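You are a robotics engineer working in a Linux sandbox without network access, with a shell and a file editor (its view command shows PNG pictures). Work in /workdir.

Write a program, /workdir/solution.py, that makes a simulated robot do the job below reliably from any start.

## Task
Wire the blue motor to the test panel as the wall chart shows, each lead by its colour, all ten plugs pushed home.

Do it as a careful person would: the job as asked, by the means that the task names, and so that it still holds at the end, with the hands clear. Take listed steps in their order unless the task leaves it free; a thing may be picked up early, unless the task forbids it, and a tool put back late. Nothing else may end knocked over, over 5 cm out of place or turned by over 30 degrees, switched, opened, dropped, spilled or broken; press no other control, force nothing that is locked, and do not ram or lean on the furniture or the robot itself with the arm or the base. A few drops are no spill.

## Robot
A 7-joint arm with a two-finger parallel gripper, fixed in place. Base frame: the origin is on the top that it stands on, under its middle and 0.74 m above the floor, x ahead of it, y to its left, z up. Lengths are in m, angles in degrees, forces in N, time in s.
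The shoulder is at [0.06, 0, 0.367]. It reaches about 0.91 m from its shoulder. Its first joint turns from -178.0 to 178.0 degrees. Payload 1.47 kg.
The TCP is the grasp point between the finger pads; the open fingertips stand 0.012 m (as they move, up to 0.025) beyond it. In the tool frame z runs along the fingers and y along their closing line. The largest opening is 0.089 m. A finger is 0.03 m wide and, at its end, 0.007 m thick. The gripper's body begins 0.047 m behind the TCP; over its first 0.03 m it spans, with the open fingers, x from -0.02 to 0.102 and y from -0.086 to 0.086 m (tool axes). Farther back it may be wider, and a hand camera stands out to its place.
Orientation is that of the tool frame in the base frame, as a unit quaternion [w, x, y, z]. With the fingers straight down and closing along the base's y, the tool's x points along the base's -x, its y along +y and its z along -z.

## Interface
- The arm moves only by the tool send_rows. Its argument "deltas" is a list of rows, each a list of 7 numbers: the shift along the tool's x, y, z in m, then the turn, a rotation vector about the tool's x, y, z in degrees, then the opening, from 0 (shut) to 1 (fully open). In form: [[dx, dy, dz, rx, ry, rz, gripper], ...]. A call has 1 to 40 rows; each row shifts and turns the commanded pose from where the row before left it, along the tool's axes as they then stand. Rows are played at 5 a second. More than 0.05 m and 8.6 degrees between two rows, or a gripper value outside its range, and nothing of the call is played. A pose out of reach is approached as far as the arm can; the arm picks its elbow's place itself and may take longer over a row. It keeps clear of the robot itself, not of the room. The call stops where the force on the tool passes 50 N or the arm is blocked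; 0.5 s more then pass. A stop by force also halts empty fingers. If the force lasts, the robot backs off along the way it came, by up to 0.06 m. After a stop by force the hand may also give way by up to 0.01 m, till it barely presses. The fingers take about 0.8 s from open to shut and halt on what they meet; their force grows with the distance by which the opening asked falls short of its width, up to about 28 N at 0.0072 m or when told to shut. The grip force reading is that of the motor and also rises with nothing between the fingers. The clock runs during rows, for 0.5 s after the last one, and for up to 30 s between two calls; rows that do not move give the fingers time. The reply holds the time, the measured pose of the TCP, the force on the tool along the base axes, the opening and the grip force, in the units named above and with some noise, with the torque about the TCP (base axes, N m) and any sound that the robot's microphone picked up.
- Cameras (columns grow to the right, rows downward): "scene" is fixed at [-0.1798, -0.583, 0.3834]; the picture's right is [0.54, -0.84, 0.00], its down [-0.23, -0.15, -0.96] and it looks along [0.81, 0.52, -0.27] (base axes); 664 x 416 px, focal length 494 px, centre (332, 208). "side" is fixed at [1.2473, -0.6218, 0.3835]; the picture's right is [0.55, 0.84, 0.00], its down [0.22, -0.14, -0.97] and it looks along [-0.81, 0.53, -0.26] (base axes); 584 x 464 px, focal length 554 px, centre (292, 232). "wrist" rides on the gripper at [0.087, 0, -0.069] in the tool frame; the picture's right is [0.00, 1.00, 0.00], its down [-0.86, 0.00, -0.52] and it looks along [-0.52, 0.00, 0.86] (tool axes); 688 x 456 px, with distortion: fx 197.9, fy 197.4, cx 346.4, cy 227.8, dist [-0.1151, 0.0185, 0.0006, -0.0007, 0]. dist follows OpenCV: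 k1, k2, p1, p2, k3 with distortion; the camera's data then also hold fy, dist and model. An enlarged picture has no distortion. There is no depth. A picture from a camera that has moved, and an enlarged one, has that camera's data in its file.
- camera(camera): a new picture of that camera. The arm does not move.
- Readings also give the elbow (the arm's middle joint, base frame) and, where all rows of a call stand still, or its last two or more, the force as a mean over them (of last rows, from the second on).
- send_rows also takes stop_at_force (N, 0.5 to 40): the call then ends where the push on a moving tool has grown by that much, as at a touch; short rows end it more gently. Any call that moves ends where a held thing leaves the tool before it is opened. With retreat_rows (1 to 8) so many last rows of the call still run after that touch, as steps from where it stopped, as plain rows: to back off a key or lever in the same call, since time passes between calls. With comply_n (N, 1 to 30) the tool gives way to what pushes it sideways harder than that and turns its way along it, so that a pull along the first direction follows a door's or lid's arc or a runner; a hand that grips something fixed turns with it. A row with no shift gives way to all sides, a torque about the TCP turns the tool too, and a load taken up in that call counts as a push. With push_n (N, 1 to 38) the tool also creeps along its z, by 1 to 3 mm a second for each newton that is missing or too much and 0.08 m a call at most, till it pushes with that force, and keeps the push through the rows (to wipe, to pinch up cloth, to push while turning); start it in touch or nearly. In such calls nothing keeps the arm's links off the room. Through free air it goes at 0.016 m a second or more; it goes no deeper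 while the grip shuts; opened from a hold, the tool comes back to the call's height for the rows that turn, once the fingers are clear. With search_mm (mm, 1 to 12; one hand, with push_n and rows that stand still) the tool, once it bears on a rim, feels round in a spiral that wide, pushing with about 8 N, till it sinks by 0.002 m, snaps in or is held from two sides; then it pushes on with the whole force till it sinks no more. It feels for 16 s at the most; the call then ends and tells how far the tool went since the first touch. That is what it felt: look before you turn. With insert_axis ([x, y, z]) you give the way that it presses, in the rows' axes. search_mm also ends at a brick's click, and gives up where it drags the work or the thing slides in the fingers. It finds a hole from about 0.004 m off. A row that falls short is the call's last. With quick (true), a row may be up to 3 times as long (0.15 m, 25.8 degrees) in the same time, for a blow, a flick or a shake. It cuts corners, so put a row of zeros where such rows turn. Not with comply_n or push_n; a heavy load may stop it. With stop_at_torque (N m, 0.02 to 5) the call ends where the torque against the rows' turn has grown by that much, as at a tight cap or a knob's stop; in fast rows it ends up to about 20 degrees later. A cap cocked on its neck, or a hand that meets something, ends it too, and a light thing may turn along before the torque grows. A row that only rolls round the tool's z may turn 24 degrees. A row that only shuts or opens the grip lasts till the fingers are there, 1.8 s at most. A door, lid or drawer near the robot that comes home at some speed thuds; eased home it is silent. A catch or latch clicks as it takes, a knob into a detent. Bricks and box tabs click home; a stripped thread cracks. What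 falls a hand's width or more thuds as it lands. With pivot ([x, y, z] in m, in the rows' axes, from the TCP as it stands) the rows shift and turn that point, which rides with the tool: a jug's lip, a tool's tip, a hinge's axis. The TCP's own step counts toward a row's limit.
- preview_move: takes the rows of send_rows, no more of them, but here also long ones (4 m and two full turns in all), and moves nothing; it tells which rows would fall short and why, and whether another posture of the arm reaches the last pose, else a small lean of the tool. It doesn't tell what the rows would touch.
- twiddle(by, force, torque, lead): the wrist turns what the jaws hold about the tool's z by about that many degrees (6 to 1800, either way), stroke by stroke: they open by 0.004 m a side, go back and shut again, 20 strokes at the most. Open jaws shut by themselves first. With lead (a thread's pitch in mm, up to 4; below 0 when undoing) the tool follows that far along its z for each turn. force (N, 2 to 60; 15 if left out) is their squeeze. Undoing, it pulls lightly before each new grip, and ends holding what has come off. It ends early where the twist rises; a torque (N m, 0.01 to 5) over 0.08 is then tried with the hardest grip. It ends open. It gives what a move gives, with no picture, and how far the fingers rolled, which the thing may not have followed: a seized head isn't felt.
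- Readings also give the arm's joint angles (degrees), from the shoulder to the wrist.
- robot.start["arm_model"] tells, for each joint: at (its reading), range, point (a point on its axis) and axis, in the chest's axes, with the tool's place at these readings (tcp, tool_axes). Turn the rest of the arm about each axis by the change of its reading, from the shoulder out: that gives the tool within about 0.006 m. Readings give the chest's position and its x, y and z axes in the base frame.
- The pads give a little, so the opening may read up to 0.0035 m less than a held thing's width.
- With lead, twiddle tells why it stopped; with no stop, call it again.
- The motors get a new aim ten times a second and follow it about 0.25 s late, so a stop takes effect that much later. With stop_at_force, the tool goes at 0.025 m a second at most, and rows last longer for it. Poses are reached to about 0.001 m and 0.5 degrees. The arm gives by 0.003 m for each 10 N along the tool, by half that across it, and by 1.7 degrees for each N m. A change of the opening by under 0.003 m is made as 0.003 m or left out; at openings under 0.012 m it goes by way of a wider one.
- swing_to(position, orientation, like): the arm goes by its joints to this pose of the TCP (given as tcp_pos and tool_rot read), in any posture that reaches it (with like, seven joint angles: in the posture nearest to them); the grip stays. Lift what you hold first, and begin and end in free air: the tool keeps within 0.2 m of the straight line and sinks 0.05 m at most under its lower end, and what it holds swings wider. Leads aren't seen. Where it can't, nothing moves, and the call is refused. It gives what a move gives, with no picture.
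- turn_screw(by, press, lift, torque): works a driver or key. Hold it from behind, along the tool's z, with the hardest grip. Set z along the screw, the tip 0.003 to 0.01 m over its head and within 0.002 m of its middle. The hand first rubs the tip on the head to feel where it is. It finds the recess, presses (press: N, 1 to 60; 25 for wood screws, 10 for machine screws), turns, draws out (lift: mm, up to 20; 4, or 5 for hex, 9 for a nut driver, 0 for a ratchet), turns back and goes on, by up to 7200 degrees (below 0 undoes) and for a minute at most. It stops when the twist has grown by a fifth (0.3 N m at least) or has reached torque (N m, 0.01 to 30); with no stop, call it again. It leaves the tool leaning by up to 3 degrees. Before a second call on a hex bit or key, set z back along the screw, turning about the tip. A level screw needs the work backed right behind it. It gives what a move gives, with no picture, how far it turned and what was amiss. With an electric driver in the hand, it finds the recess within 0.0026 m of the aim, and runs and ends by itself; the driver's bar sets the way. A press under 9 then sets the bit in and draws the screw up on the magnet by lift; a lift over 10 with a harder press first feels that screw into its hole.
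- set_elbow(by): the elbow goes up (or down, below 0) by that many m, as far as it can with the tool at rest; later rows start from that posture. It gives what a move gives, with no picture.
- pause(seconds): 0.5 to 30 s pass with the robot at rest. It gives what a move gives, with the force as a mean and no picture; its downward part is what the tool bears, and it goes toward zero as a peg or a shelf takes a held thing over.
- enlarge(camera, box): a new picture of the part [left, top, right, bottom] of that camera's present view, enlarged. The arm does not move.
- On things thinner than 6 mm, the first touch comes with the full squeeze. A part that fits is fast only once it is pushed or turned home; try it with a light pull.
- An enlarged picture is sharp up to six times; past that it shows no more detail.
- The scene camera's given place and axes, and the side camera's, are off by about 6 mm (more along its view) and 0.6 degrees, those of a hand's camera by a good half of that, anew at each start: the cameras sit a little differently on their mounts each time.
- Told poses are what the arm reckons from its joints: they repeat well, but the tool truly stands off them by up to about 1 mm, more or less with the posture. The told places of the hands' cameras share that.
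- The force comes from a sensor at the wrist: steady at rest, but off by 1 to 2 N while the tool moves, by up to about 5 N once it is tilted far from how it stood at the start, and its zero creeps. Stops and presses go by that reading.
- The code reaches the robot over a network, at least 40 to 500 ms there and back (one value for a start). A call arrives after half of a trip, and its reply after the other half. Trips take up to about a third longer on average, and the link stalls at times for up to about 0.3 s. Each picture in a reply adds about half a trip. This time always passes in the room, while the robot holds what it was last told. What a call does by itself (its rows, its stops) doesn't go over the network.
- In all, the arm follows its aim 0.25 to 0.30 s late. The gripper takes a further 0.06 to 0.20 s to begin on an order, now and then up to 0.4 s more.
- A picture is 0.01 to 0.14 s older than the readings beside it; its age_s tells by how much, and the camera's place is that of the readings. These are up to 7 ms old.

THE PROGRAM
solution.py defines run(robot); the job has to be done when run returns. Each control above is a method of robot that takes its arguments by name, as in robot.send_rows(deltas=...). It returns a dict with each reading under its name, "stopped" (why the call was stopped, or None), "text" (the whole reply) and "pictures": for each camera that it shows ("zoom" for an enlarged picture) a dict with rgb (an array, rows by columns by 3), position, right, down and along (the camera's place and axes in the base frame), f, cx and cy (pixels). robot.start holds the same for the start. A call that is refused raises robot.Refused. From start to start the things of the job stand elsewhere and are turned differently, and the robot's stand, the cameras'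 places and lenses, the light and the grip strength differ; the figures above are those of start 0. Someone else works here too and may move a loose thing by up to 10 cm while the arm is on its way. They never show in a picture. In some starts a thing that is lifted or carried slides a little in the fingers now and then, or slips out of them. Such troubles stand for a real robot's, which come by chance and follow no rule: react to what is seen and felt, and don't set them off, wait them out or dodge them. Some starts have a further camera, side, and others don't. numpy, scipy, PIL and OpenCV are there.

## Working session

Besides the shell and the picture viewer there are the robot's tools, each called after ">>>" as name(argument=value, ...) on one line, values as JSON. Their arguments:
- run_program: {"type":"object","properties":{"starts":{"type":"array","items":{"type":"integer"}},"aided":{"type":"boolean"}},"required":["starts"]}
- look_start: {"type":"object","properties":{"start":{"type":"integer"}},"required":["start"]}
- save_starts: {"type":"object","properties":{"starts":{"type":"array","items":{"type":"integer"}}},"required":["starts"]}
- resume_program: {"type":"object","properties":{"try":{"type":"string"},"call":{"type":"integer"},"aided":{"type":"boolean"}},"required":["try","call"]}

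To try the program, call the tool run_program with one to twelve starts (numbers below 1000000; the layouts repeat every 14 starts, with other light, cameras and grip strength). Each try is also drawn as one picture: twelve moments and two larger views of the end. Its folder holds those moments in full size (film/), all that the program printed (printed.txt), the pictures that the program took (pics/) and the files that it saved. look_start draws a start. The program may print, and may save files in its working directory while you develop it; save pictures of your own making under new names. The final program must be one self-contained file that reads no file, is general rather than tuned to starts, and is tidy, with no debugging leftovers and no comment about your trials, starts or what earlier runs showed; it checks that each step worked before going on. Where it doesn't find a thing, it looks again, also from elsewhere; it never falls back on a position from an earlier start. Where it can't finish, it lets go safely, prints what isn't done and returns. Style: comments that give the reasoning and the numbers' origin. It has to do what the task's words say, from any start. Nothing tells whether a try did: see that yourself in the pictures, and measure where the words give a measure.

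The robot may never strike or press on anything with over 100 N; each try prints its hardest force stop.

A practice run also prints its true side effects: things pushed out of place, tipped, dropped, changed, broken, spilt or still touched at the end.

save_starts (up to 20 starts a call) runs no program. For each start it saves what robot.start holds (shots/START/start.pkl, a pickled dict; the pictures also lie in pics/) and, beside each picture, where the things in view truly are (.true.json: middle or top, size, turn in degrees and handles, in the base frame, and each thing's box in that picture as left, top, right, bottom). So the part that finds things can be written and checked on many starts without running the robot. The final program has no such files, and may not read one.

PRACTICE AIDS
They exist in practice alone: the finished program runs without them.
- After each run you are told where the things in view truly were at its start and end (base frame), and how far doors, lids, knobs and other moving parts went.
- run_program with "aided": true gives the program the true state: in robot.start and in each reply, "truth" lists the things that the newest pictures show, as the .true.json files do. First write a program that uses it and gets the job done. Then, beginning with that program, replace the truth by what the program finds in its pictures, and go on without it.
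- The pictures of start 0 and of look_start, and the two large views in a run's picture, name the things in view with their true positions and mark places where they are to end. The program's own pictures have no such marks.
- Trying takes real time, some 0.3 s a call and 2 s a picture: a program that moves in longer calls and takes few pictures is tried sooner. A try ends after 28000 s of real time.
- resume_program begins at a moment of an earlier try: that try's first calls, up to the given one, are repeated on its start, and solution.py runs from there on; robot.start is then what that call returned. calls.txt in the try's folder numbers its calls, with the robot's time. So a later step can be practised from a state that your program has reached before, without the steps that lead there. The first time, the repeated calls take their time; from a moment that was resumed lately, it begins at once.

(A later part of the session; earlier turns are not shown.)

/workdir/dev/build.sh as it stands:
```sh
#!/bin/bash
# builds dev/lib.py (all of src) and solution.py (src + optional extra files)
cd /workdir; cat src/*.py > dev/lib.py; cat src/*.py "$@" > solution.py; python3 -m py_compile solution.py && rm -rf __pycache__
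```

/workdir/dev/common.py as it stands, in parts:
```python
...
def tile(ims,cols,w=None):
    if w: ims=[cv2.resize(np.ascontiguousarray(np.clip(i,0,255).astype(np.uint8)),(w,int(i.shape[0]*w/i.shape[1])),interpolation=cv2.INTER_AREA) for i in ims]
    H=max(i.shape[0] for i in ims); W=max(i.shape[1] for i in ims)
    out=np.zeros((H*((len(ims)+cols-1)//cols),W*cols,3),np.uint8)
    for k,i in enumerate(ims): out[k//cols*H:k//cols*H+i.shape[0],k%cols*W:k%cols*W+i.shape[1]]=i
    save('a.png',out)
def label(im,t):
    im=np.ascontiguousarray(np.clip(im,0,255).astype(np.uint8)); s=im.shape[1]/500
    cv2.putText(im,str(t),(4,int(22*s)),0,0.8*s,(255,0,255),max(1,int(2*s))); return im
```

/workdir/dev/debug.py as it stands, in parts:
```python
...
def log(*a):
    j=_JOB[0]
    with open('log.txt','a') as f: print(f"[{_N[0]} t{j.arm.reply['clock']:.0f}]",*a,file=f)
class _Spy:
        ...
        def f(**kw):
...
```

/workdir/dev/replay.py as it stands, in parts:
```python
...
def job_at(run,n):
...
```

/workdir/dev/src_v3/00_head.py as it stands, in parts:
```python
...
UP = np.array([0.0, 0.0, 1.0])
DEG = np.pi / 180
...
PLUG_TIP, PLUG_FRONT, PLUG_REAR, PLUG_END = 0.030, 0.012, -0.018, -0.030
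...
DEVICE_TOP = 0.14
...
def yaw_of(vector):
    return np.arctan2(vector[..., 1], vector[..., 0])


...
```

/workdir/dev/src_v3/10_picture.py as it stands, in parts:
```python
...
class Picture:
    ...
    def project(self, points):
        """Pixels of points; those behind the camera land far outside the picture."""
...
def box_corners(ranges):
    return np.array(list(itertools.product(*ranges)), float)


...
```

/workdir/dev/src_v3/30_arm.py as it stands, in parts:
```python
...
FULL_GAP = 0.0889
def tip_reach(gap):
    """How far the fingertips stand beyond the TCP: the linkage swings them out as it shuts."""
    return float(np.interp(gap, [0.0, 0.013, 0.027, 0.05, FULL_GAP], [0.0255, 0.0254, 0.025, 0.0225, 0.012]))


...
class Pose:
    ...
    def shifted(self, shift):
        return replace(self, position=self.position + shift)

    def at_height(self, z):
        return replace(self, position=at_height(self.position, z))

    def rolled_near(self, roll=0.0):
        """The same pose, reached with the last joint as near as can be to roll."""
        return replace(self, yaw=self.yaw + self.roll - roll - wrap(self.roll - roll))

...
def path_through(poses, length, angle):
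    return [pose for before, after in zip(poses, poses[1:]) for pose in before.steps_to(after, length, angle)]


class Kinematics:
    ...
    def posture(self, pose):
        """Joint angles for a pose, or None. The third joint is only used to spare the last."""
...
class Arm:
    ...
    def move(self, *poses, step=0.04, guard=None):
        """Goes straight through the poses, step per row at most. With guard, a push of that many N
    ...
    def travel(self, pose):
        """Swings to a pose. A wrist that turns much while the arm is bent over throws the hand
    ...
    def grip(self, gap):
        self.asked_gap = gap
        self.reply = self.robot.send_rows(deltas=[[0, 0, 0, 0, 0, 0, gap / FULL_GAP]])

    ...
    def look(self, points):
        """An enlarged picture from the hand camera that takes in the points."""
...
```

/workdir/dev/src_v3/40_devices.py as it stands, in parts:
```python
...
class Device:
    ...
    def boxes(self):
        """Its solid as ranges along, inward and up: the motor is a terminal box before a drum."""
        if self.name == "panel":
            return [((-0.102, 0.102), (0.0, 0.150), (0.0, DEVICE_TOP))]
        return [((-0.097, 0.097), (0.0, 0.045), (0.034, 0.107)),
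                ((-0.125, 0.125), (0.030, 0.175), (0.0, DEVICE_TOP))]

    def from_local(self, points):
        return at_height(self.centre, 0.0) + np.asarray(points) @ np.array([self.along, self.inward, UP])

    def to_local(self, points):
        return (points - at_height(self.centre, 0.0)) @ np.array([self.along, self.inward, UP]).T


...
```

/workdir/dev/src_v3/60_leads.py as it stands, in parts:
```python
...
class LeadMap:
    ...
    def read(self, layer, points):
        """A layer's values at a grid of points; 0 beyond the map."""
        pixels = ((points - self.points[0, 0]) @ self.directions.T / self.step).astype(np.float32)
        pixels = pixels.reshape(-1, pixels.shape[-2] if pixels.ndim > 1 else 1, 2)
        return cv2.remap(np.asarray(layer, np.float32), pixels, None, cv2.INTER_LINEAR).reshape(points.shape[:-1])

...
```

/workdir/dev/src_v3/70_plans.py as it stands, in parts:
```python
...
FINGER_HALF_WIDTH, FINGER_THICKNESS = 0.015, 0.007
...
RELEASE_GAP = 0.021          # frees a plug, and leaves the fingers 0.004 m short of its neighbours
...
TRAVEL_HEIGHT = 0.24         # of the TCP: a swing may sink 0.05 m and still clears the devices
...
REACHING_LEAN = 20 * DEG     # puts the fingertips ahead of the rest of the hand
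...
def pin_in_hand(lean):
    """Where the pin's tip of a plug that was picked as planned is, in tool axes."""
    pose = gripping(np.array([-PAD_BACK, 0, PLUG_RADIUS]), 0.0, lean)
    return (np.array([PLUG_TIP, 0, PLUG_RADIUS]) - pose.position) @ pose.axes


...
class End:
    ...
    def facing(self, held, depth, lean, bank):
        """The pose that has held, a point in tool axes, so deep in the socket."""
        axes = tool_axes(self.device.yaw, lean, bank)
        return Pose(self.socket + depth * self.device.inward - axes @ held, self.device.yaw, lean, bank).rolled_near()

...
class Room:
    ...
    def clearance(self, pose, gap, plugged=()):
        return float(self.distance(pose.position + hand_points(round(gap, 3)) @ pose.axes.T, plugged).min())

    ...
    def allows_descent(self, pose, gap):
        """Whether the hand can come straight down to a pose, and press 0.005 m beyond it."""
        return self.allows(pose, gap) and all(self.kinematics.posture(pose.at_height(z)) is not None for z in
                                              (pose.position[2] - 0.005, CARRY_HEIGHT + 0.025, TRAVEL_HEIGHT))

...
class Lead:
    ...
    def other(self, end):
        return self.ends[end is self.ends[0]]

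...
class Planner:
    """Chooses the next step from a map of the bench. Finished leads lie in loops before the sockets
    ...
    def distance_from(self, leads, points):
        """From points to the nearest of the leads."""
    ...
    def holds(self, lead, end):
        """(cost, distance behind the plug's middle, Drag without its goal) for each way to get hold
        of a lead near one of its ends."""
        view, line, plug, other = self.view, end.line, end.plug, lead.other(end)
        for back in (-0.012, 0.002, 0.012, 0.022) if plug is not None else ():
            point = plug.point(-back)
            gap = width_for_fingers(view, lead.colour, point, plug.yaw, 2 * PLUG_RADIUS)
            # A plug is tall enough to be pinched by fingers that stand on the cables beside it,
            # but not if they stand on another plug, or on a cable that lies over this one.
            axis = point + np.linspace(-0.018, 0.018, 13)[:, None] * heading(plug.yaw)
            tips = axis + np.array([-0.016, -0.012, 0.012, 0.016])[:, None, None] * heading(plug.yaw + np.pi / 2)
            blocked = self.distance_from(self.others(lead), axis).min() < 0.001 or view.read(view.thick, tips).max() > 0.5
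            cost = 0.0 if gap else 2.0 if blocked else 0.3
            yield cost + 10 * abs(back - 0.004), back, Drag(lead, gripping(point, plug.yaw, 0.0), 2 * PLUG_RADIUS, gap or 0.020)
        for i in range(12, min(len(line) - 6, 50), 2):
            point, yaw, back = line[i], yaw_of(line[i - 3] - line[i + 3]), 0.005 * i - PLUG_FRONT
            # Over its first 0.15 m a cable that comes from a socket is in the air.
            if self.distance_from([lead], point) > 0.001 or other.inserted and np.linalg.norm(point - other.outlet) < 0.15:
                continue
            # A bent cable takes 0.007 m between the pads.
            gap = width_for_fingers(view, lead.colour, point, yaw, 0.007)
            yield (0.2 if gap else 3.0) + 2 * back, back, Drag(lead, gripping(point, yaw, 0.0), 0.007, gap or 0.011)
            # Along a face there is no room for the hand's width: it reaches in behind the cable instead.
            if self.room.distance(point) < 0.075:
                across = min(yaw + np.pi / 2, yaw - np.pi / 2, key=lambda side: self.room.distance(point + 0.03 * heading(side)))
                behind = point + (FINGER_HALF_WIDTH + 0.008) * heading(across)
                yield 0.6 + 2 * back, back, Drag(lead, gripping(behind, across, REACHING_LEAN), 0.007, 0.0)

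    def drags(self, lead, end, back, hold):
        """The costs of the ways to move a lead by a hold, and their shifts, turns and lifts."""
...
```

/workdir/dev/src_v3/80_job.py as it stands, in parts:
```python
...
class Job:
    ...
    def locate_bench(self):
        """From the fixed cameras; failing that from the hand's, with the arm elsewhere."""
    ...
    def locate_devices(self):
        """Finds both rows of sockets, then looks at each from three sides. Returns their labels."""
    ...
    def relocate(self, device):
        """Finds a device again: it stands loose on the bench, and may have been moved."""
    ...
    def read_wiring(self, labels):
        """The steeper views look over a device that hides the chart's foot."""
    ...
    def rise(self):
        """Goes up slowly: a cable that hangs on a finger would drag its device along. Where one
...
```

View /workdir/v/a.png

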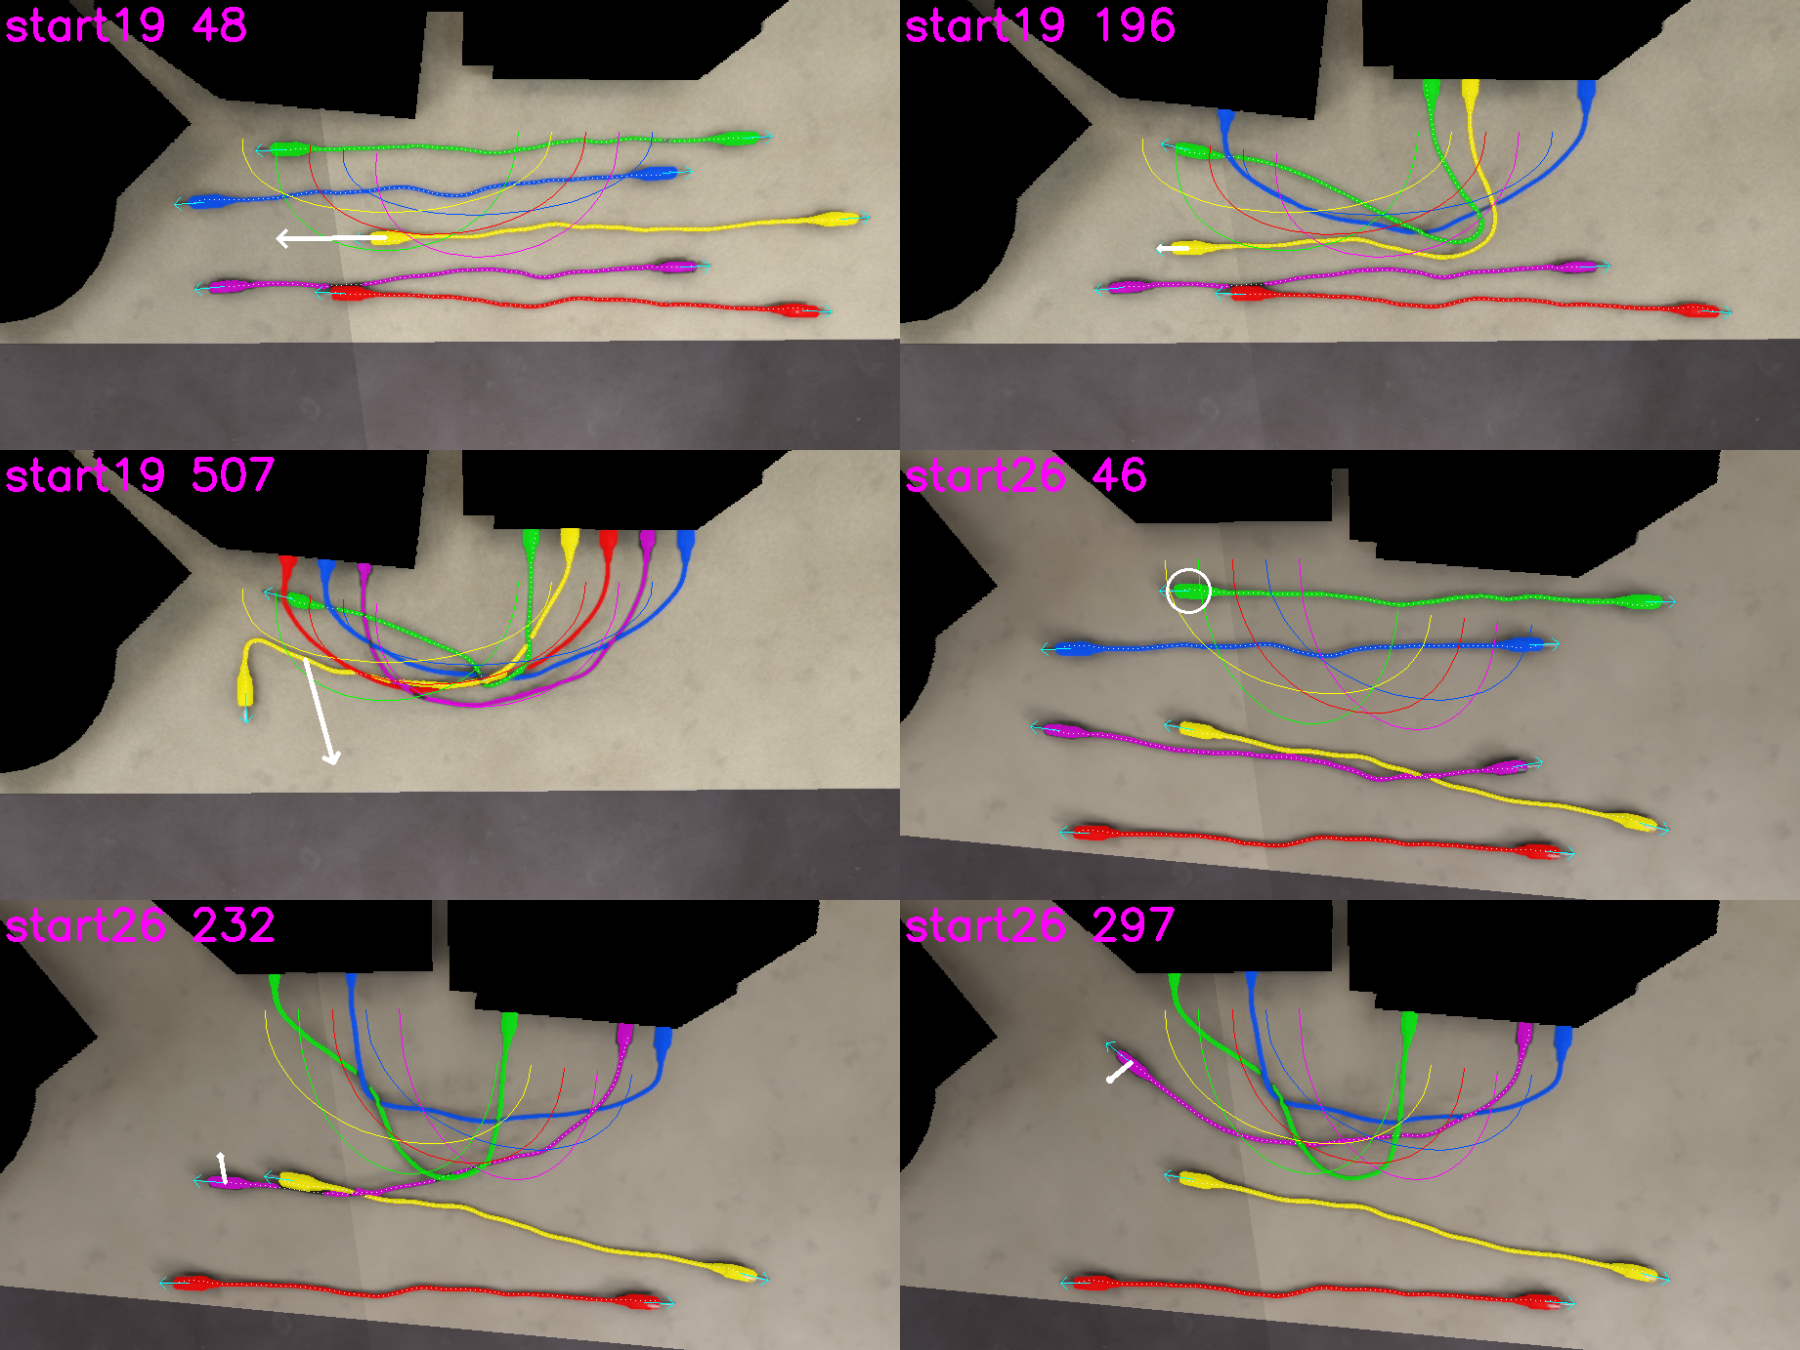

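```bash
cd /workdir && ls runs/015_start19 | grep -v "look\|state" ; sed -n 20,30p runs/015_start19/calls.txt | cut -c1-300; cat src/40_devices.py | head -60; grep -h "snap\|push" runs/015_start*/log.txt | awk '{print $4}' | sort | uniq -c; grep -h TROUBLE runs/015_start*/log.txt | cut -d' ' -f3- | sort | uniq -c
```

```text
calls.txt
film
film.png
log.txt
pics
printed.txt
solution.py
trace.txt
20 22.9 s swing_to
21 24.1 s send_rows
22 27.1 s send_rows
23 30.3 s send_rows
24 31.4 s send_rows
25 38.9 s send_rows
26 40.0 s swing_to
27 40.0 s enlarge
28 42.3 s send_rows
29 43.6 s swing_to
30 44.8 s send_rows
# ---------------------------------------------------------------------- the panel and the motor

@dataclass(eq=False)
class Device:
    """A row of five sockets: centre is the middle one, yaw points into the face."""
    centre: np.ndarray
    yaw: float
    name: str = "device"
    blueness: float = 0.0
    lettering: np.ndarray = None

    @property
    def inward(self):
        return heading(self.yaw)

    @property
    def along(self):
        return heading(self.yaw - np.pi / 2)

    def socket(self, index):
        return self.centre + (index - 2) * SOCKET_PITCH * self.along

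    @property
    def sockets(self):
        return np.array([self.socket(index) for index in range(5)])

    @property
    def label_plate(self):
        return self.from_local(box_corners(((-0.10, 0.10), (0, 0), (0.035, 0.107))))

    @property
    def boxes(self):
        """Its solid as ranges along, inward and up: the motor is a terminal box before a drum."""
        if self.name == "panel":
            return [((-0.102, 0.102), (0.0, 0.150), (0.0, DEVICE_TOP))]
        return [((-0.097, 0.097), (0.0, 0.045), (0.034, 0.107)),
                ((-0.125, 0.125), (0.030, 0.175), (0.0, DEVICE_TOP))]

    def from_local(self, points):
        return at_height(self.centre, 0.0) + np.asarray(points) @ np.array([self.along, self.inward, UP])

    def to_local(self, points):
        return (points - at_height(self.centre, 0.0)) @ np.array([self.along, self.inward, UP]).T


def dark_ellipses(picture):
    """The middles of the dark ellipses on light ground that could be socket rings."""
    grey = cv2.GaussianBlur(picture.rgb.astype(np.float32).mean(axis=2), (0, 0), 0.8)
    paper = cv2.dilate(grey, np.ones((61, 61), np.uint8))
    contours, family = cv2.findContours((grey < 0.58 * paper).astype(np.uint8), cv2.RETR_CCOMP, cv2.CHAIN_APPROX_NONE)
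    found = []
    for contour, (_, _, _, parent) in zip(contours, family[0] if contours else []):
        if parent >= 0 or len(contour) < 24:
            continue
        middle, axes, angle = cv2.fitEllipse(contour)
        place = picture.at_level(middle, SOCKET_HEIGHT)[0]
        if not np.all(np.isfinite(place)) or min(axes) < 5:
            continue
        expected = 2 * RING_RADIUS * picture.focal[0] / ((place - picture.position) @ picture.axes[:, 2])
        offsets = (contour[:, 0] - middle) @ turn(UP * angle * DEG)[:2, :2]
      6 0
      5 1
    110 3
     31 TROUBLE the fingers came down on something
      1 TROUBLE the fingers shut at 0.0164 m
      2 TROUBLE the fingers shut at 0.0172 m
      1 TROUBLE the yellow lead is not where it was
```

```bash
cd /workdir && cat dev/why.py | head -40; python dev/why.py green 015_start19:95 2>&1 | cut -c1-200 | head -30; cat > dev/t31.py <<'E'
from replay import *
for a,name,idx in (("015_start26:297","panel",4),("015_start19:196","panel",0),("015_start19:196","panel",1),("011_start0:27","motor",0)):
    run,n=a.split(':'); job,m,pics,n=job_at(run,int(n))
    dev=[d for d in job.devices if d.name==name][0]; oth=[d for d in job.devices if d is not dev][0]
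    ends=sorted((e for e in job.ends if e.device is dev),key=lambda e:e.index); e=ends[idx]
    print(a,name,idx,'other corners',np.round([dev.to_local(oth.from_local(box_corners(b)))[::2,:2]-dev.to_local(e.socket)[:2] for b in oth.boxes],3).tolist())
    for lean in (1,6,12,20):
      print(lean,[(b,round(1000*min(job.room.clearance(e.facing(pin_in_hand(lean*DEG),d,lean*DEG,b*DEG),RELEASE_GAP,[x for x in ends if x is not e]) for d in np.linspace(-0.012,0.018,4)),1), job.room.kinematics.posture(e.facing(pin_in_hand(lean*DEG),0,lean*DEG,b*DEG)) is not None) for b in (-28,-21,-14,-7,0,7,14,21,28)])
E
cd dev; python t31.py
```

```text
from replay import *
def why(room,view,end,plug,plugged,forecast=False):
    if plug is None: return 'no plug'
    point=plug.point(-PAD_BACK); out=[f"r{np.linalg.norm((plug.centre-SHOULDER)[:2]):.3f} lk{plug.likeness:.2f}"]
    if view.read(view.inside,point)<0.008: return 'edge'
    free=view.width_free(plug.colour,point,plug.yaw,(-0.017,0.017),1.0 if forecast else 0.0115); out.append(f'free{free*1000:.0f}')
    gap=width_for_fingers(view,plug.colour,point,plug.yaw,0.013) or 0.02
    for lean in (6,12):
        g=gripping(point,plug.yaw,lean*DEG).rolled_near(end.roll)
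        ik=[int(room.kinematics.posture(g.at_height(z)) is not None) for z in (g.position[2]-0.005,CARRY_HEIGHT+0.025,TRAVEL_HEIGHT)]
        b=room.bank(end,pin_in_hand(g.lean),(-0.012,0.018),g.lean,plugged)
        out.append(f"[roll{g.roll/DEG:.0f} clr{room.clearance(g,gap)*1000:.0f} ik{''.join(map(str,ik))} bank{None if b is None else round(b/DEG)} route{int(room.route(g,end,plugged) is not None)}]")
    return ' '.join(out)
if __name__=='__main__':
    colours=sys.argv[1].split(',')
    for a in sys.argv[2:]:
        run,ns=a.split(':')
        for n in ns.split(','):
            job,m,pics,n=job_at(run,int(n)); P=Planner(job.room,m,job.leads)
            for l in job.leads:
                if l.colour in colours:
                    for e in l.loose:
                        print(run[4:],n,e,why(job.room,m,e,e.plug,P.plugged),'line',None if e.line is None else len(e.line),'hind',e.line is not None and P.hindrance(l,e,Forecast.as_seen(e)).round(2))
                    if l.loose: print('    picks',[round(float(c),2) for c,_ in P.picks(l)],'drag',round(float(P.best_drag(l)[0]),2))
start19 95 the green plug at the panel r0.289 lk0.82 free26 [roll-7 clr-12 ik111 bank0 route1] [roll-7 clr-17 ik111 bank0 route1] line 71 hind [2.98]
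    picks [] drag inf
015_start26:297 panel 4 other corners [[[0.076, -0.052], [0.081, -0.008], [0.269, -0.073], [0.274, -0.028]], [[0.051, -0.02], [0.067, 0.125], [0.3, -0.046], [0.315, 0.098]]]
1 [(-28, -15.1, True), (-21, -4.7, False), (-14, 1.0, True), (-7, -5.5, True), (0, -11.0, True), (7, -11.6, True), (14, -13.5, True), (21, -18.6, True), (28, -19.6, True)]
6 [(-28, -10.5, True), (-21, -0.7, True), (-14, 2.0, True), (-7, -5.7, True), (0, -6.5, True), (7, -7.1, True), (14, -11.7, True), (21, -12.4, True), (28, -12.9, True)]
12 [(-28, 0.7, True), (-21, 3.3, True), (-14, 2.1, True), (-7, 0.1, True), (0, -0.6, True), (7, -3.3, True), (14, -4.1, True), (21, -5.9, True), (28, -12.3, True)]
20 [(-28, 1.1, True), (-21, 3.2, True), (-14, 5.1, True), (-7, 6.5, True), (0, 7.6, True), (7, 5.8, True), (14, -0.4, True), (21, -6.4, True), (28, -11.8, True)]
015_start19:196 panel 0 other corners [[[0.247, 0.035], [0.242, 0.08], [0.439, 0.056], [0.435, 0.1]], [[0.215, 0.062], [0.2, 0.206], [0.464, 0.088], [0.449, 0.233]]]
1 [(-28, -26.5, False), (-21, -16.8, False), (-14, -11.6, False), (-7, -9.9, False), (0, -7.8, True), (7, -6.8, True), (14, -6.4, True), (21, -6.3, True), (28, -15.1, True)]
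6 [(-28, -26.7, False), (-21, -17.1, False), (-14, -11.5, False), (-7, -9.8, False), (0, -7.7, True), (7, -6.2, True), (14, -6.0, True), (21, -5.9, True), (28, -10.5, True)]
12 [(-28, -27.5, False), (-21, -17.9, False), (-14, -12.5, False), (-7, -9.9, True), (0, -7.4, True), (7, -6.6, True), (14, -5.7, True), (21, -5.6, True), (28, -5.3, True)]
20 [(-28, -29.4, False), (-21, -19.9, False), (-14, -12.6, True), (-7, -10.0, True), (0, -7.7, True), (7, -6.0, True), (14, -5.6, True), (21, -5.4, True), (28, -5.0, True)]
015_start19:196 panel 1 other corners [[[0.212, 0.035], [0.207, 0.08], [0.405, 0.056], [0.4, 0.1]], [[0.181, 0.062], [0.166, 0.206], [0.43, 0.088], [0.414, 0.233]]]
1 [(-28, -25.8, False), (-21, -16.8, False), (-14, -7.4, False), (-7, 1.2, True), (0, 3.2, True), (7, 3.2, True), (14, 3.2, True), (21, -4.7, True), (28, -15.1, True)]
6 [(-28, -25.4, False), (-21, -17.1, False), (-14, -7.7, False), (-7, 0.7, True), (0, 6.1, True), (7, 6.4, True), (14, 5.0, True), (21, -0.7, True), (28, -10.5, True)]
12 [(-28, -24.8, False), (-21, -17.9, False), (-14, -8.6, False), (-7, 0.2, True), (0, 5.6, True), (7, 6.4, True), (14, 5.0, True), (21, 3.3, True), (28, 0.7, True)]
20 [(-28, -24.8, False), (-21, -19.9, False), (-14, -10.7, True), (-7, -1.9, True), (0, 6.3, True), (7, 6.5, True), (14, 5.1, True), (21, 3.2, True), (28, 1.1, True)]
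011_start0:27 motor 0 other corners [[[-0.241, -0.159], [-0.306, -0.024], [-0.057, -0.071], [-0.122, 0.065]]]
1 [(-28, -30.1, True), (-21, -22.6, True), (-14, -17.5, True), (-7, -10.4, True), (0, -3.9, True), (7, -0.6, True), (14, 5.6, True), (21, 3.2, True), (28, 1.1, True)]
6 [(-28, -30.4, True), (-21, -23.2, True), (-14, -17.6, True), (-7, -10.6, True), (0, -5.5, True), (7, 0.8, True), (14, 5.0, True), (21, 3.9, True), (28, 1.1, True)]
12 [(-28, -29.6, True), (-21, -23.0, True), (-14, -17.4, False), (-7, -11.0, True), (0, -5.1, True), (7, -0.6, True), (14, 5.0, True), (21, 3.3, True), (28, 1.2, True)]
20 [(-28, -29.7, True), (-21, -24.1, True), (-14, -18.2, True), (-7, -12.0, True), (0, -5.1, True), (7, -0.6, True), (14, 5.1, True), (21, 3.2, True), (28, 1.1, True)]
```

View /workdir/runs/015_start26/film.png

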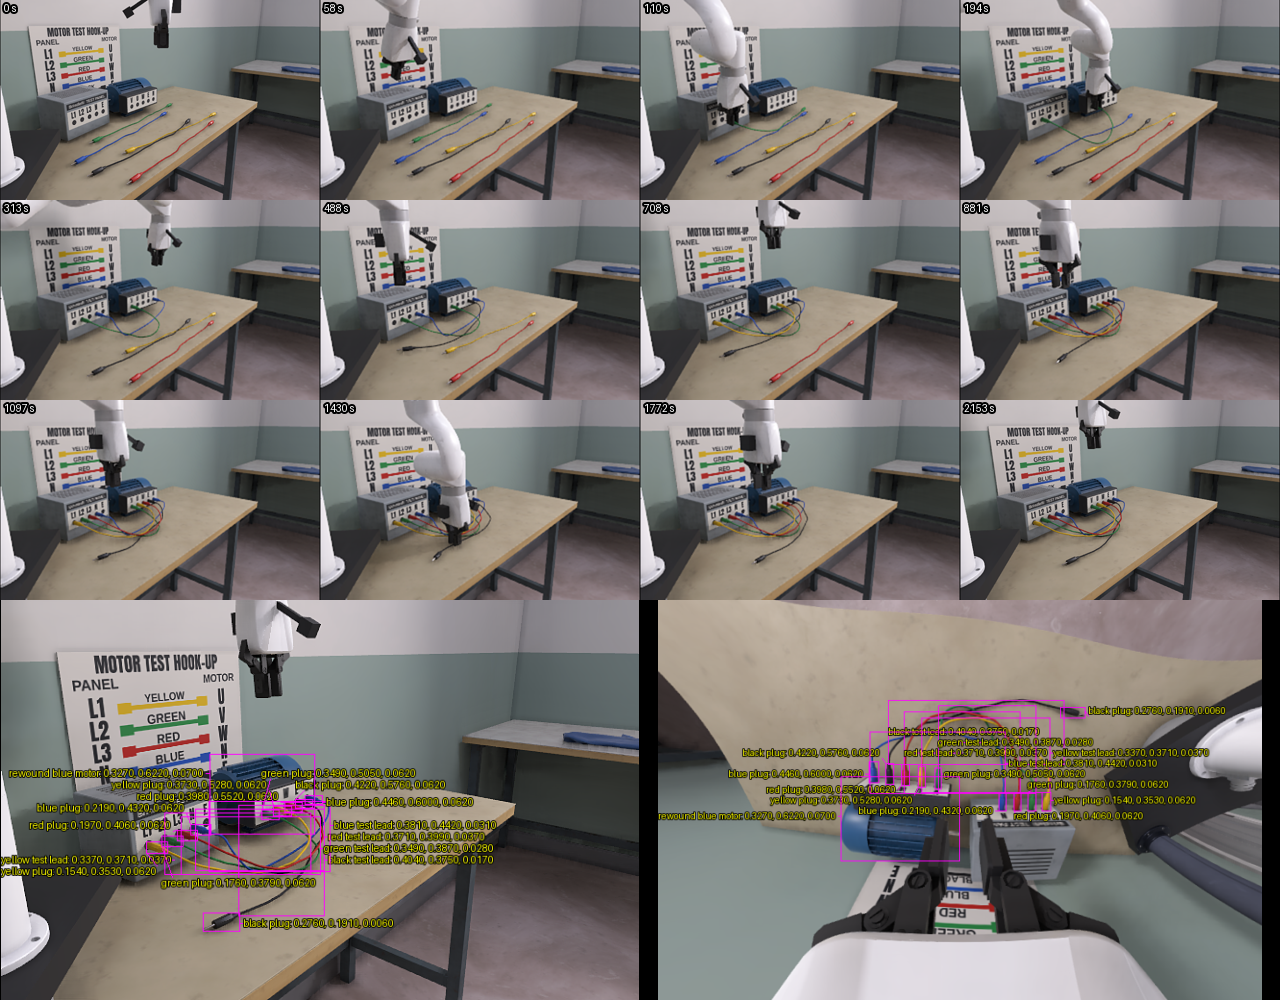

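```bash
cd /workdir && cat > dev/t32.py <<'E'
from replay import *
import glob
ims=[]
for run,n0 in (("015_start26",46),("015_start19",48),("015_start24",None)):
    ns=sorted(int(f[-8:-4]) for f in glob.glob(f'/workdir/runs/{run}/state*.pkl'))
    job,m,pics,n=job_at(run,ns[0]); dev=job.devices[1]
    for k in sorted(int(f[-8:-4]) for f in glob.glob(f'/workdir/runs/{run}/look*.pkl'))[:9]:
        p=look(run,k)
        px=p.project(dev.from_local(box_corners(dev.boxes[1])))
        c=px.mean(axis=0)
        if not(0<c[0]<p.width and 0<c[1]<p.height): continue
        im=np.ascontiguousarray(p.rgb.copy())
        for b in dev.boxes:
            q=p.project(dev.from_local(box_corners(b)))
            for i in range(8):
                for j in (1,2,4):
                    if i^j>i: cv2.line(im,tuple(int(v) for v in q[i]),tuple(int(v) for v in q[i^j]),(255,255,0),1)
        ims.append(label(im,f'{run[4:]} {k}'))
print(len(ims))
tile(ims[:12],3,620)
E
cd dev; python t32.py
```

```text
13
```

View /workdir/v/a.png

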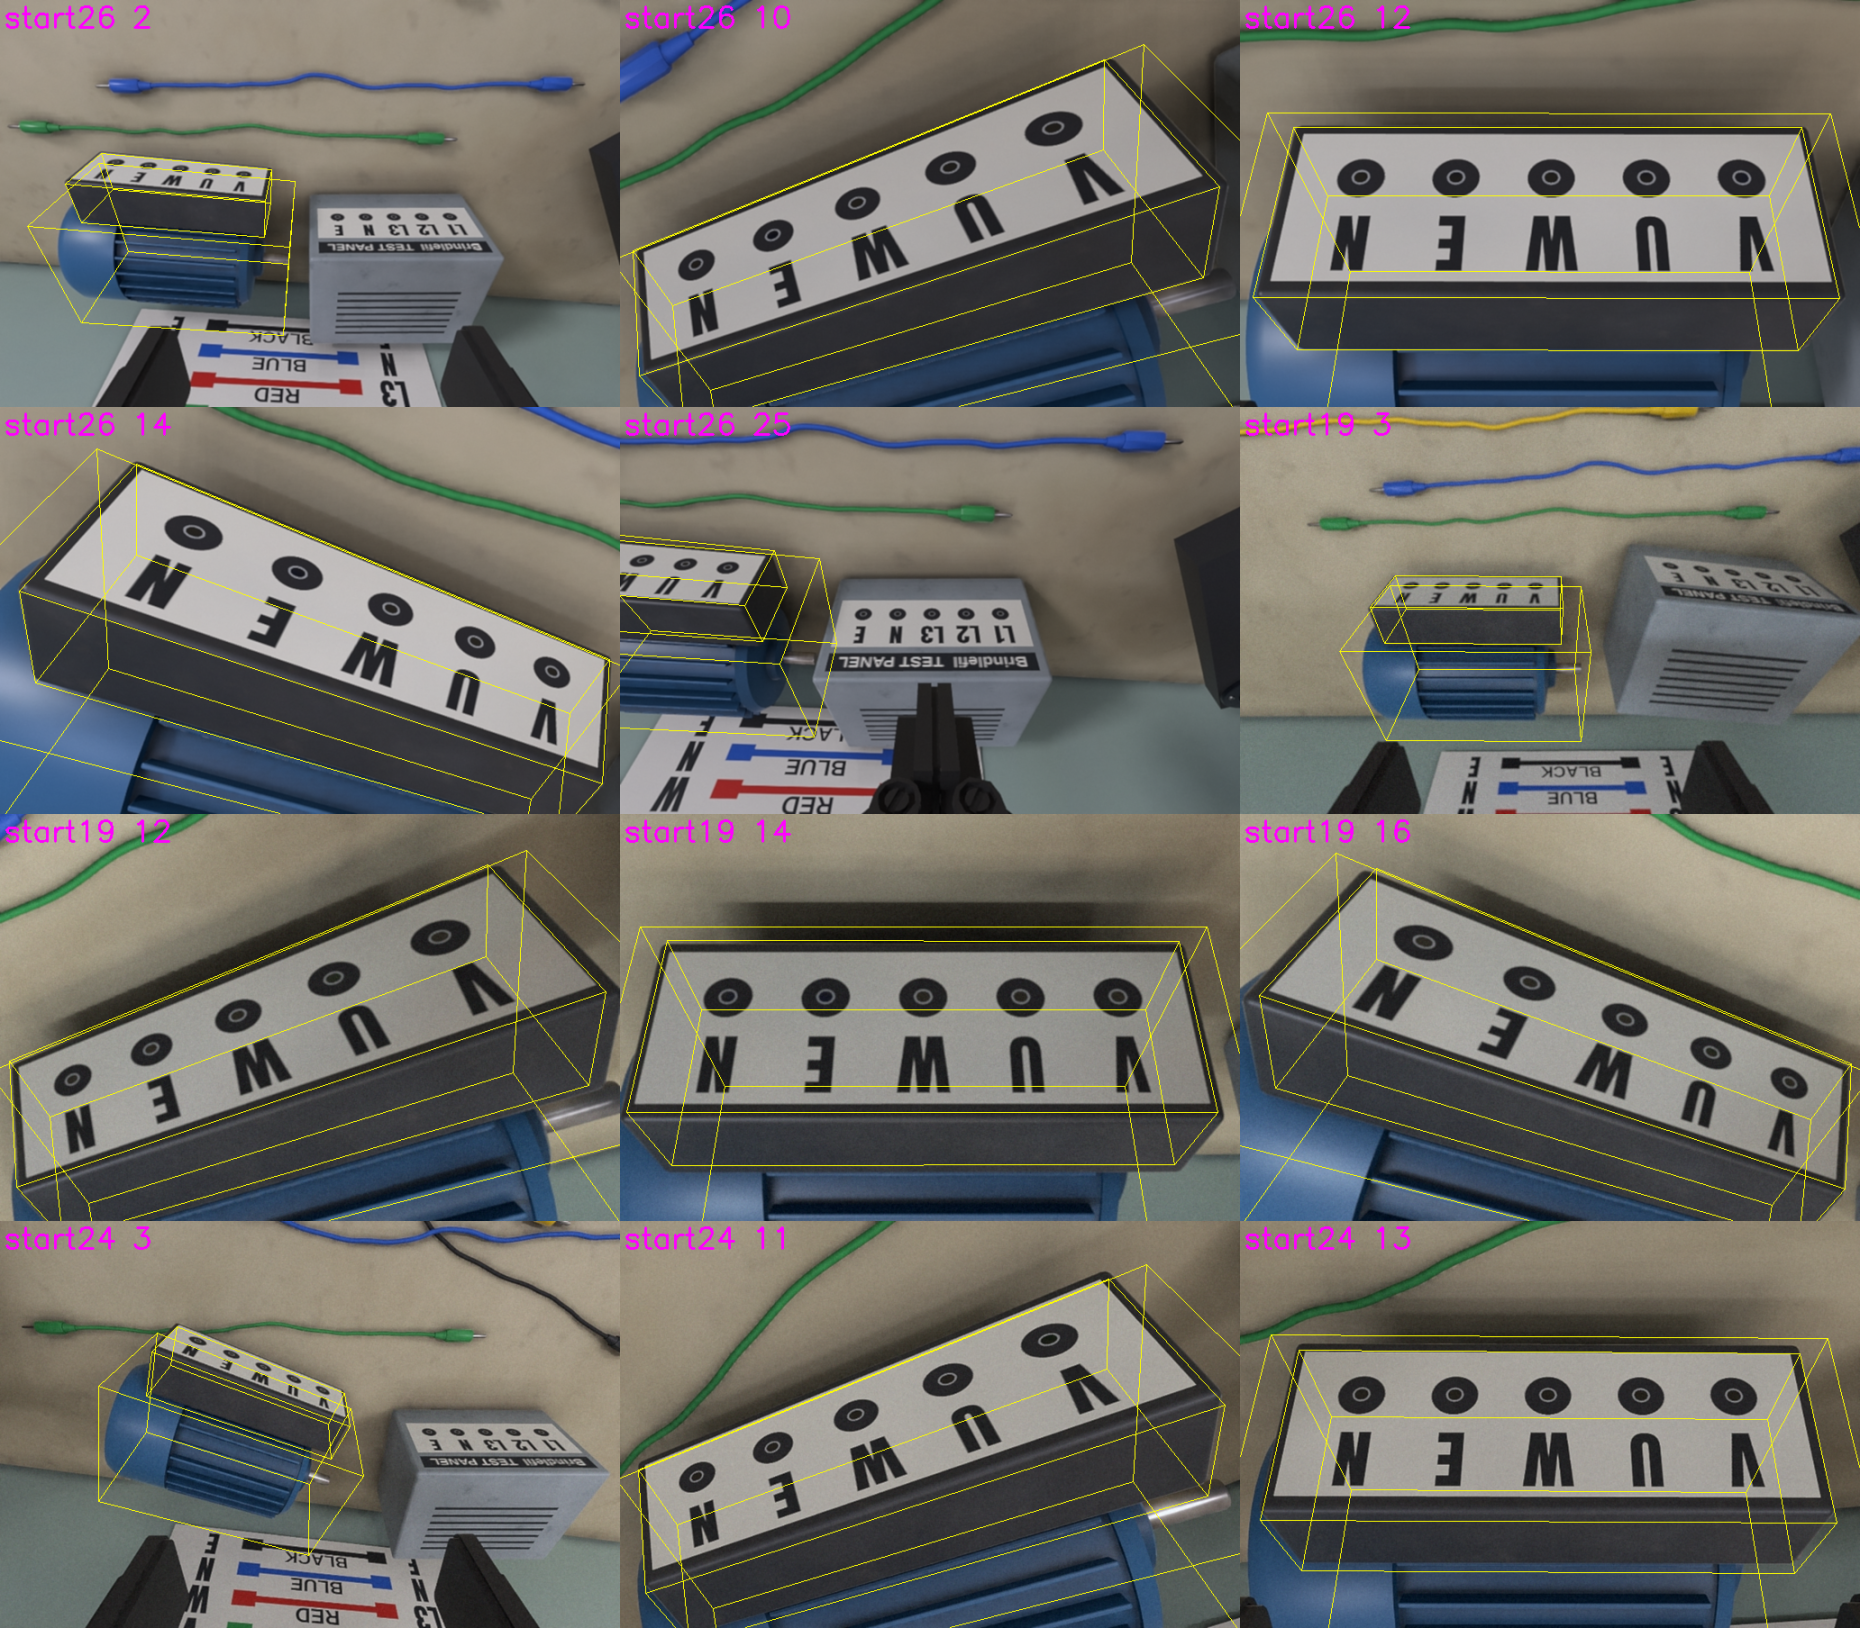

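```bash
cd /workdir && python - <<'E'
p='src/40_devices.py'; s=open(p).read()
s=s.replace('''the motor is a terminal box before a drum."""''','''the motor is a terminal box, a drum and a shaft."""''')
s=s.replace('''        return [((-0.097, 0.097), (0.0, 0.045), (0.034, 0.107)),
                ((-0.125, 0.125), (0.030, 0.175), (0.0, DEVICE_TOP))]''','''        return [((-0.098, 0.098), (0.0, 0.045), (0.034, 0.107)),
                ((-0.094, 0.125), (0.030, 0.175), (0.0, DEVICE_TOP)),
                ((-0.126, -0.094), (0.090, 0.120), (0.058, 0.084))]''')
open(p,'w').write(s)
E
dev/build.sh dev/debug.py; cd dev; python t31.py | head -5
cat > t33.py <<'E'
from replay import *
run,n=sys.argv[1].split(':'); job,m,pics,n=job_at(run,int(n)); P=Planner(job.room,m,job.leads)
lead=[l for l in job.leads if l.colour==sys.argv[2]][0]
for end in lead.loose:
  for c,back,hold in P.holds(lead,end):
    starts = [replace(hold.start, yaw=hold.start.yaw + flip).rolled_near() for flip in (0.0, np.pi)[:1 + bool(hold.gap)]]
    d=P.drags(lead,end,back,hold)
    print(end,round(c,2),round(back,3),round(hold.gap,3),[(round(job.room.clearance(s,hold.gap)*1000),round(s.roll/DEG),job.room.allows_descent(s,hold.gap)) for s in starts],len(d),round(min([x[0] for x in d],default=99),2))
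E
python t33.py 015_start19:95 green
```

```text
015_start26:297 panel 4 other corners [[[0.075, -0.052], [0.08, -0.007], [0.27, -0.073], [0.275, -0.028]], [[0.082, -0.023], [0.098, 0.121], [0.3, -0.046], [0.315, 0.098]], [[0.057, 0.04], [0.06, 0.07], [0.089, 0.037], [0.092, 0.067]]]
1 [(-28, -15.1, True), (-21, -4.7, False), (-14, 3.2, True), (-7, 3.2, True), (0, 3.2, True), (7, 3.2, True), (14, -1.5, True), (21, -11.1, True), (28, -14.5, True)]
6 [(-28, -10.5, True), (-21, -0.7, True), (-14, 5.0, True), (-7, 6.4, True), (0, 8.0, True), (7, 4.7, True), (14, -1.9, True), (21, -6.5, True), (28, -12.8, True)]
12 [(-28, 0.7, True), (-21, 3.3, True), (-14, 5.0, True), (-7, 6.4, True), (0, 7.9, True), (7, 4.7, True), (14, -1.6, True), (21, -6.9, True), (28, -13.0, True)]
20 [(-28, 1.1, True), (-21, 3.2, True), (-14, 5.1, True), (-7, 6.5, True), (0, 7.7, True), (7, 4.8, True), (14, -1.4, True), (21, -7.2, True), (28, -11.8, True)]
the green plug at the panel 0.16 -0.012 0.024 [(2, -7, False), (4, 173, False)] 360 1.69
the green plug at the panel 0.02 0.002 0.024 [(-2, -7, False), (-2, 173, False)] 360 1.73
the green plug at the panel 0.08 0.012 0.024 [(-6, -7, False), (-7, 173, False)] 354 1.91
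the green plug at the panel 0.18 0.022 0.024 [(-11, -6, False), (-12, 174, False)] 354 1.96
the green plug at the panel 0.3 0.048 0.018 [(-24, -6, False), (-27, 174, False)] 343 1.99
the green plug at the panel 0.7 0.048 0.0 [(-12, 87, False)] 5 3.92
the green plug at the panel 0.32 0.058 0.018 [(-29, -3, False), (-30, 177, False)] 343 2.01
the green plug at the panel 0.72 0.058 0.0 [(-15, 89, False)] 5 4.44
the green plug at the panel 0.34 0.068 0.018 [(-34, 1, False), (-34, -179, False)] 53 2.11
the green plug at the panel 0.74 0.068 0.0 [(-14, 93, False)] 6 4.56
the green plug at the panel 0.36 0.078 0.018 [(-38, 4, False), (-38, -176, False)] 51 2.19
the green plug at the panel 0.76 0.078 0.0 [(-12, 97, False)] 6 4.63
```

```bash
cd /workdir && python - <<'E'
p='src/70_plans.py'; s=open(p).read()
s=s.replace('''        for i in range(12, min(len(line) - 6, 50), 2):
            point, yaw, back = line[i], yaw_of(line[i - 3] - line[i + 3]), 0.005 * i - PLUG_FRONT
            # Over its first 0.15 m a cable that comes from a socket is in the air.
            if self.distance_from([lead], point) > 0.001 or other.inserted and np.linalg.norm(point - other.outlet) < 0.15:
                continue
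''','''        # Over its first 0.12 m a cable that comes from a socket is in the air.
        for i in range(12, min(len(line) - (24 if other.inserted else 6), 50), 2):
            point, yaw, back = line[i], yaw_of(line[i - 3] - line[i + 3]), 0.005 * i - PLUG_FRONT
            if self.distance_from([lead], point) > 0.001:
                continue
''')
open(p,'w').write(s)
E
dev/build.sh dev/debug.py; cd dev;python t33.py 015_start19:95 green; cd ..; python dev/replay.py 2 900 015_start19:64,95
```

```text
the green plug at the panel 0.16 -0.012 0.024 [(2, -7, False), (4, 173, False)] 360 1.69
the green plug at the panel 0.02 0.002 0.024 [(-2, -7, False), (-2, 173, False)] 360 1.73
the green plug at the panel 0.08 0.012 0.024 [(-6, -7, False), (-7, 173, False)] 354 1.91
the green plug at the panel 0.18 0.022 0.024 [(-11, -6, False), (-12, 174, False)] 354 1.96
the green plug at the panel 0.3 0.048 0.018 [(-24, -6, False), (-27, 174, False)] 343 1.99
the green plug at the panel 0.7 0.048 0.0 [(-12, 87, False)] 5 3.92
the green plug at the panel 0.32 0.058 0.018 [(-29, -3, False), (-30, 177, False)] 343 2.01
the green plug at the panel 0.72 0.058 0.0 [(-15, 89, False)] 5 4.44
the green plug at the panel 0.34 0.068 0.018 [(-34, 1, False), (-34, -179, False)] 53 2.11
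the green plug at the panel 0.74 0.068 0.0 [(-14, 93, False)] 6 4.56
the green plug at the panel 0.36 0.078 0.018 [(-38, 4, False), (-38, -176, False)] 51 2.19
the green plug at the panel 0.76 0.078 0.0 [(-12, 97, False)] 6 4.63
the green plug at the panel 0.38 0.088 0.018 [(-37, 8, False), (-37, -172, False)] 51 2.52
the green plug at the panel 0.78 0.088 0.0 [(-14, 100, False)] 4 4.55
the green plug at the panel 0.4 0.098 0.018 [(-38, 13, False), (-38, -167, False)] 50 2.86
the green plug at the panel 0.8 0.098 0.0 [(-16, 105, False)] 4 4.6
the green plug at the panel 0.42 0.108 0.018 [(-29, 17, False), (-29, -163, False)] 51 2.77
the green plug at the panel 0.82 0.108 0.0 [(-16, 109, False)] 4 4.64
the green plug at the panel 0.44 0.118 0.018 [(-29, 20, False), (-29, -160, False)] 51 3.31
the green plug at the panel 0.84 0.118 0.0 [(-11, 112, False)] 5 4.65
the green plug at the panel 0.46 0.128 0.018 [(-31, 23, False), (-20, -157, False)] 51 3.53
the green plug at the panel 0.86 0.128 0.0 [(-13, 115, False)] 3 4.64
the green plug at the panel 0.48 0.138 0.018 [(-18, 27, False), (-8, -153, False)] 51 3.72
the green plug at the panel 0.88 0.138 0.0 [(-15, 118, False)] 3 4.62
the green plug at the panel 0.5 0.148 0.018 [(-11, 30, False), (-13, -150, False)] 51 3.83
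the green plug at the panel 0.9 0.148 0.0 [(-12, 122, False)] 3 6.05
the green plug at the panel 0.52 0.158 0.018 [(-13, 34, False), (-18, -146, False)] 52 4.0
the green plug at the panel 0.92 0.158 0.0 [(-6, 125, False)] 5 5.87
the green plug at the panel 0.54 0.168 0.018 [(-4, 37, False), (-22, -143, False)] 53 3.78
the green plug at the panel 0.94 0.168 0.0 [(3, 129, False)] 3 5.83
the green plug at the panel 0.56 0.178 0.018 [(4, 41, False), (-25, -139, False)] 52 3.67
the green plug at the panel 0.96 0.178 0.0 [(14, 132, True)] 3 5.78
the green plug at the panel 0.58 0.188 0.018 [(8, 44, True), (-20, -136, False)] 51 3.63
the green plug at the panel 0.98 0.188 0.0 [(24, 135, True)] 4 5.78
the green plug at the panel 0.6 0.198 0.018 [(12, 47, True), (-12, -133, False)] 51 3.25
the green plug at the panel 1.0 0.198 0.0 [(33, 139, True)] 2 5.78
the green plug at the panel 3.42 0.208 0.011 [(14, 47, True), (-5, -133, False)] 47 3.11
the green plug at the panel 3.44 0.218 0.011 [(27, 29, True), (9, -151, True)] 48 3.0
015_start19 64 gbykr the green plug at the motor 2.1
015_start19 95 gbykr ('drag', 'green', 0.007, 0.018, 0.016, 0) 1.4
```

View /workdir/v/a.png

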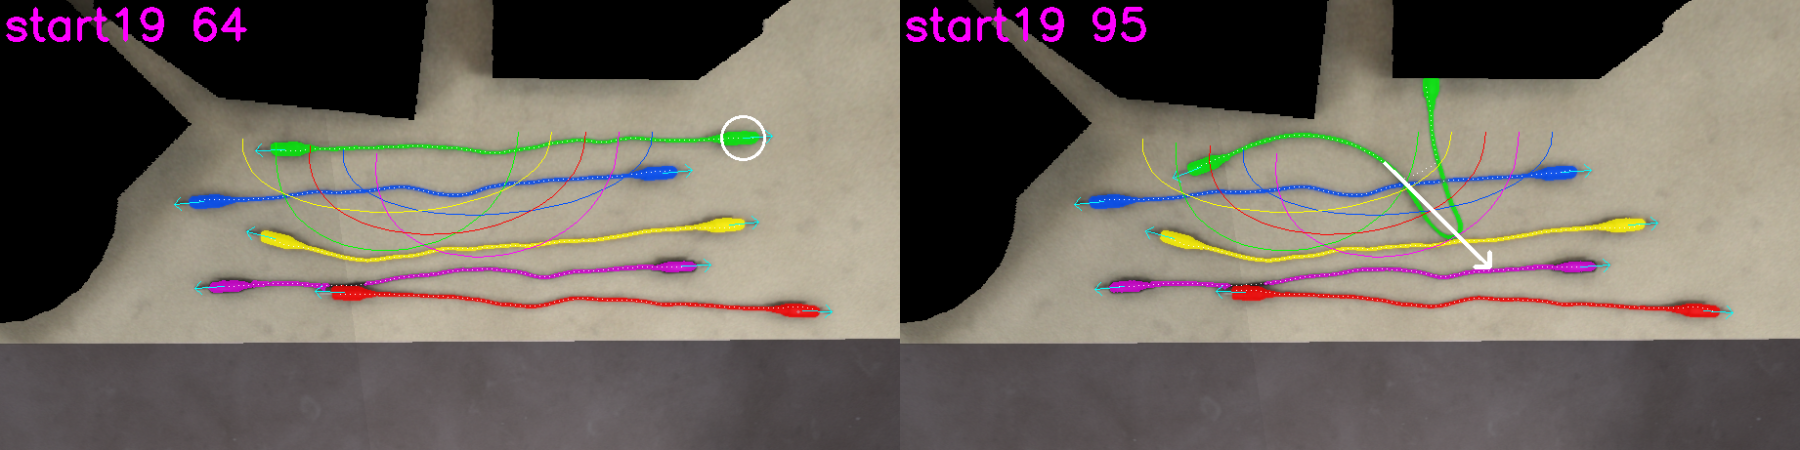

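```bash
cd /workdir && cat > dev/e40.py <<'E'
def run(robot):
    job = Job(robot); arm=job.arm
    job.locate_bench(); job.read_wiring(job.locate_devices())
    dev=job.devices[0]; ends=sorted((e for e in job.ends if e.device is dev),key=lambda e:e.index)
    e=ends[0]; lean=6*DEG; pin=pin_in_hand(lean)
    arm.grip(0.013)
    top=e.facing(pin,0.012,lean,0.0).shifted(0.03*dev.along)
    arm.travel(top.at_height(TRAVEL_HEIGHT)); arm.move(top)
    def preview(pose):
        rows=[]; position,axes=arm.commanded
        for p in path_through([arm.pose,pose],0.003,5*DEG):
            rows.append([*map(float,(p.position-position)@axes),0,0,0,arm.asked_gap/FULL_GAP]); position,axes=p.position,p.axes
        return job.arm.robot.r.preview_move(deltas=rows)['text']
    for d in (0.018,0.01,0.0,-0.01):
        log('preview',d,preview(e.facing(pin,d,lean,0.0).shifted(-0.01*dev.along))[:400])
    job.rise(); arm.grip(0.0)
    far=ends[-1]
    start=far.facing(np.array([-FINGER_HALF_WIDTH,0,tip_reach(0)]),-0.006,REACHING_LEAN,0.0).shifted(-0.03*UP+0.022*dev.along)
    log('clear',job.room.clearance(start,0.0),start.position)
    arm.travel(start.at_height(TRAVEL_HEIGHT)); arm.move(start.shifted(0.06*UP)); arm.move(start,guard=5)
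    slack=arm.force; p0=arm.position
    for i in range(30):
        ok=arm.move(arm.pose.shifted(0.002*dev.inward),step=0.001)
        f=(slack-arm.force)@np.array([dev.along,dev.inward,UP]).T
        log('step',i,ok,round(1000*(arm.position-p0)@dev.inward,1),np.round(f,1),arm.reply['stopped'])
        if not ok or f[1]>47 or (arm.position-p0)@dev.inward>0.028: break
    arm.move(start,step=0.01); job.rise(); job.relocate(dev)
E
dev/build.sh dev/debug.py dev/e40.py
```

```text
(no output)
```

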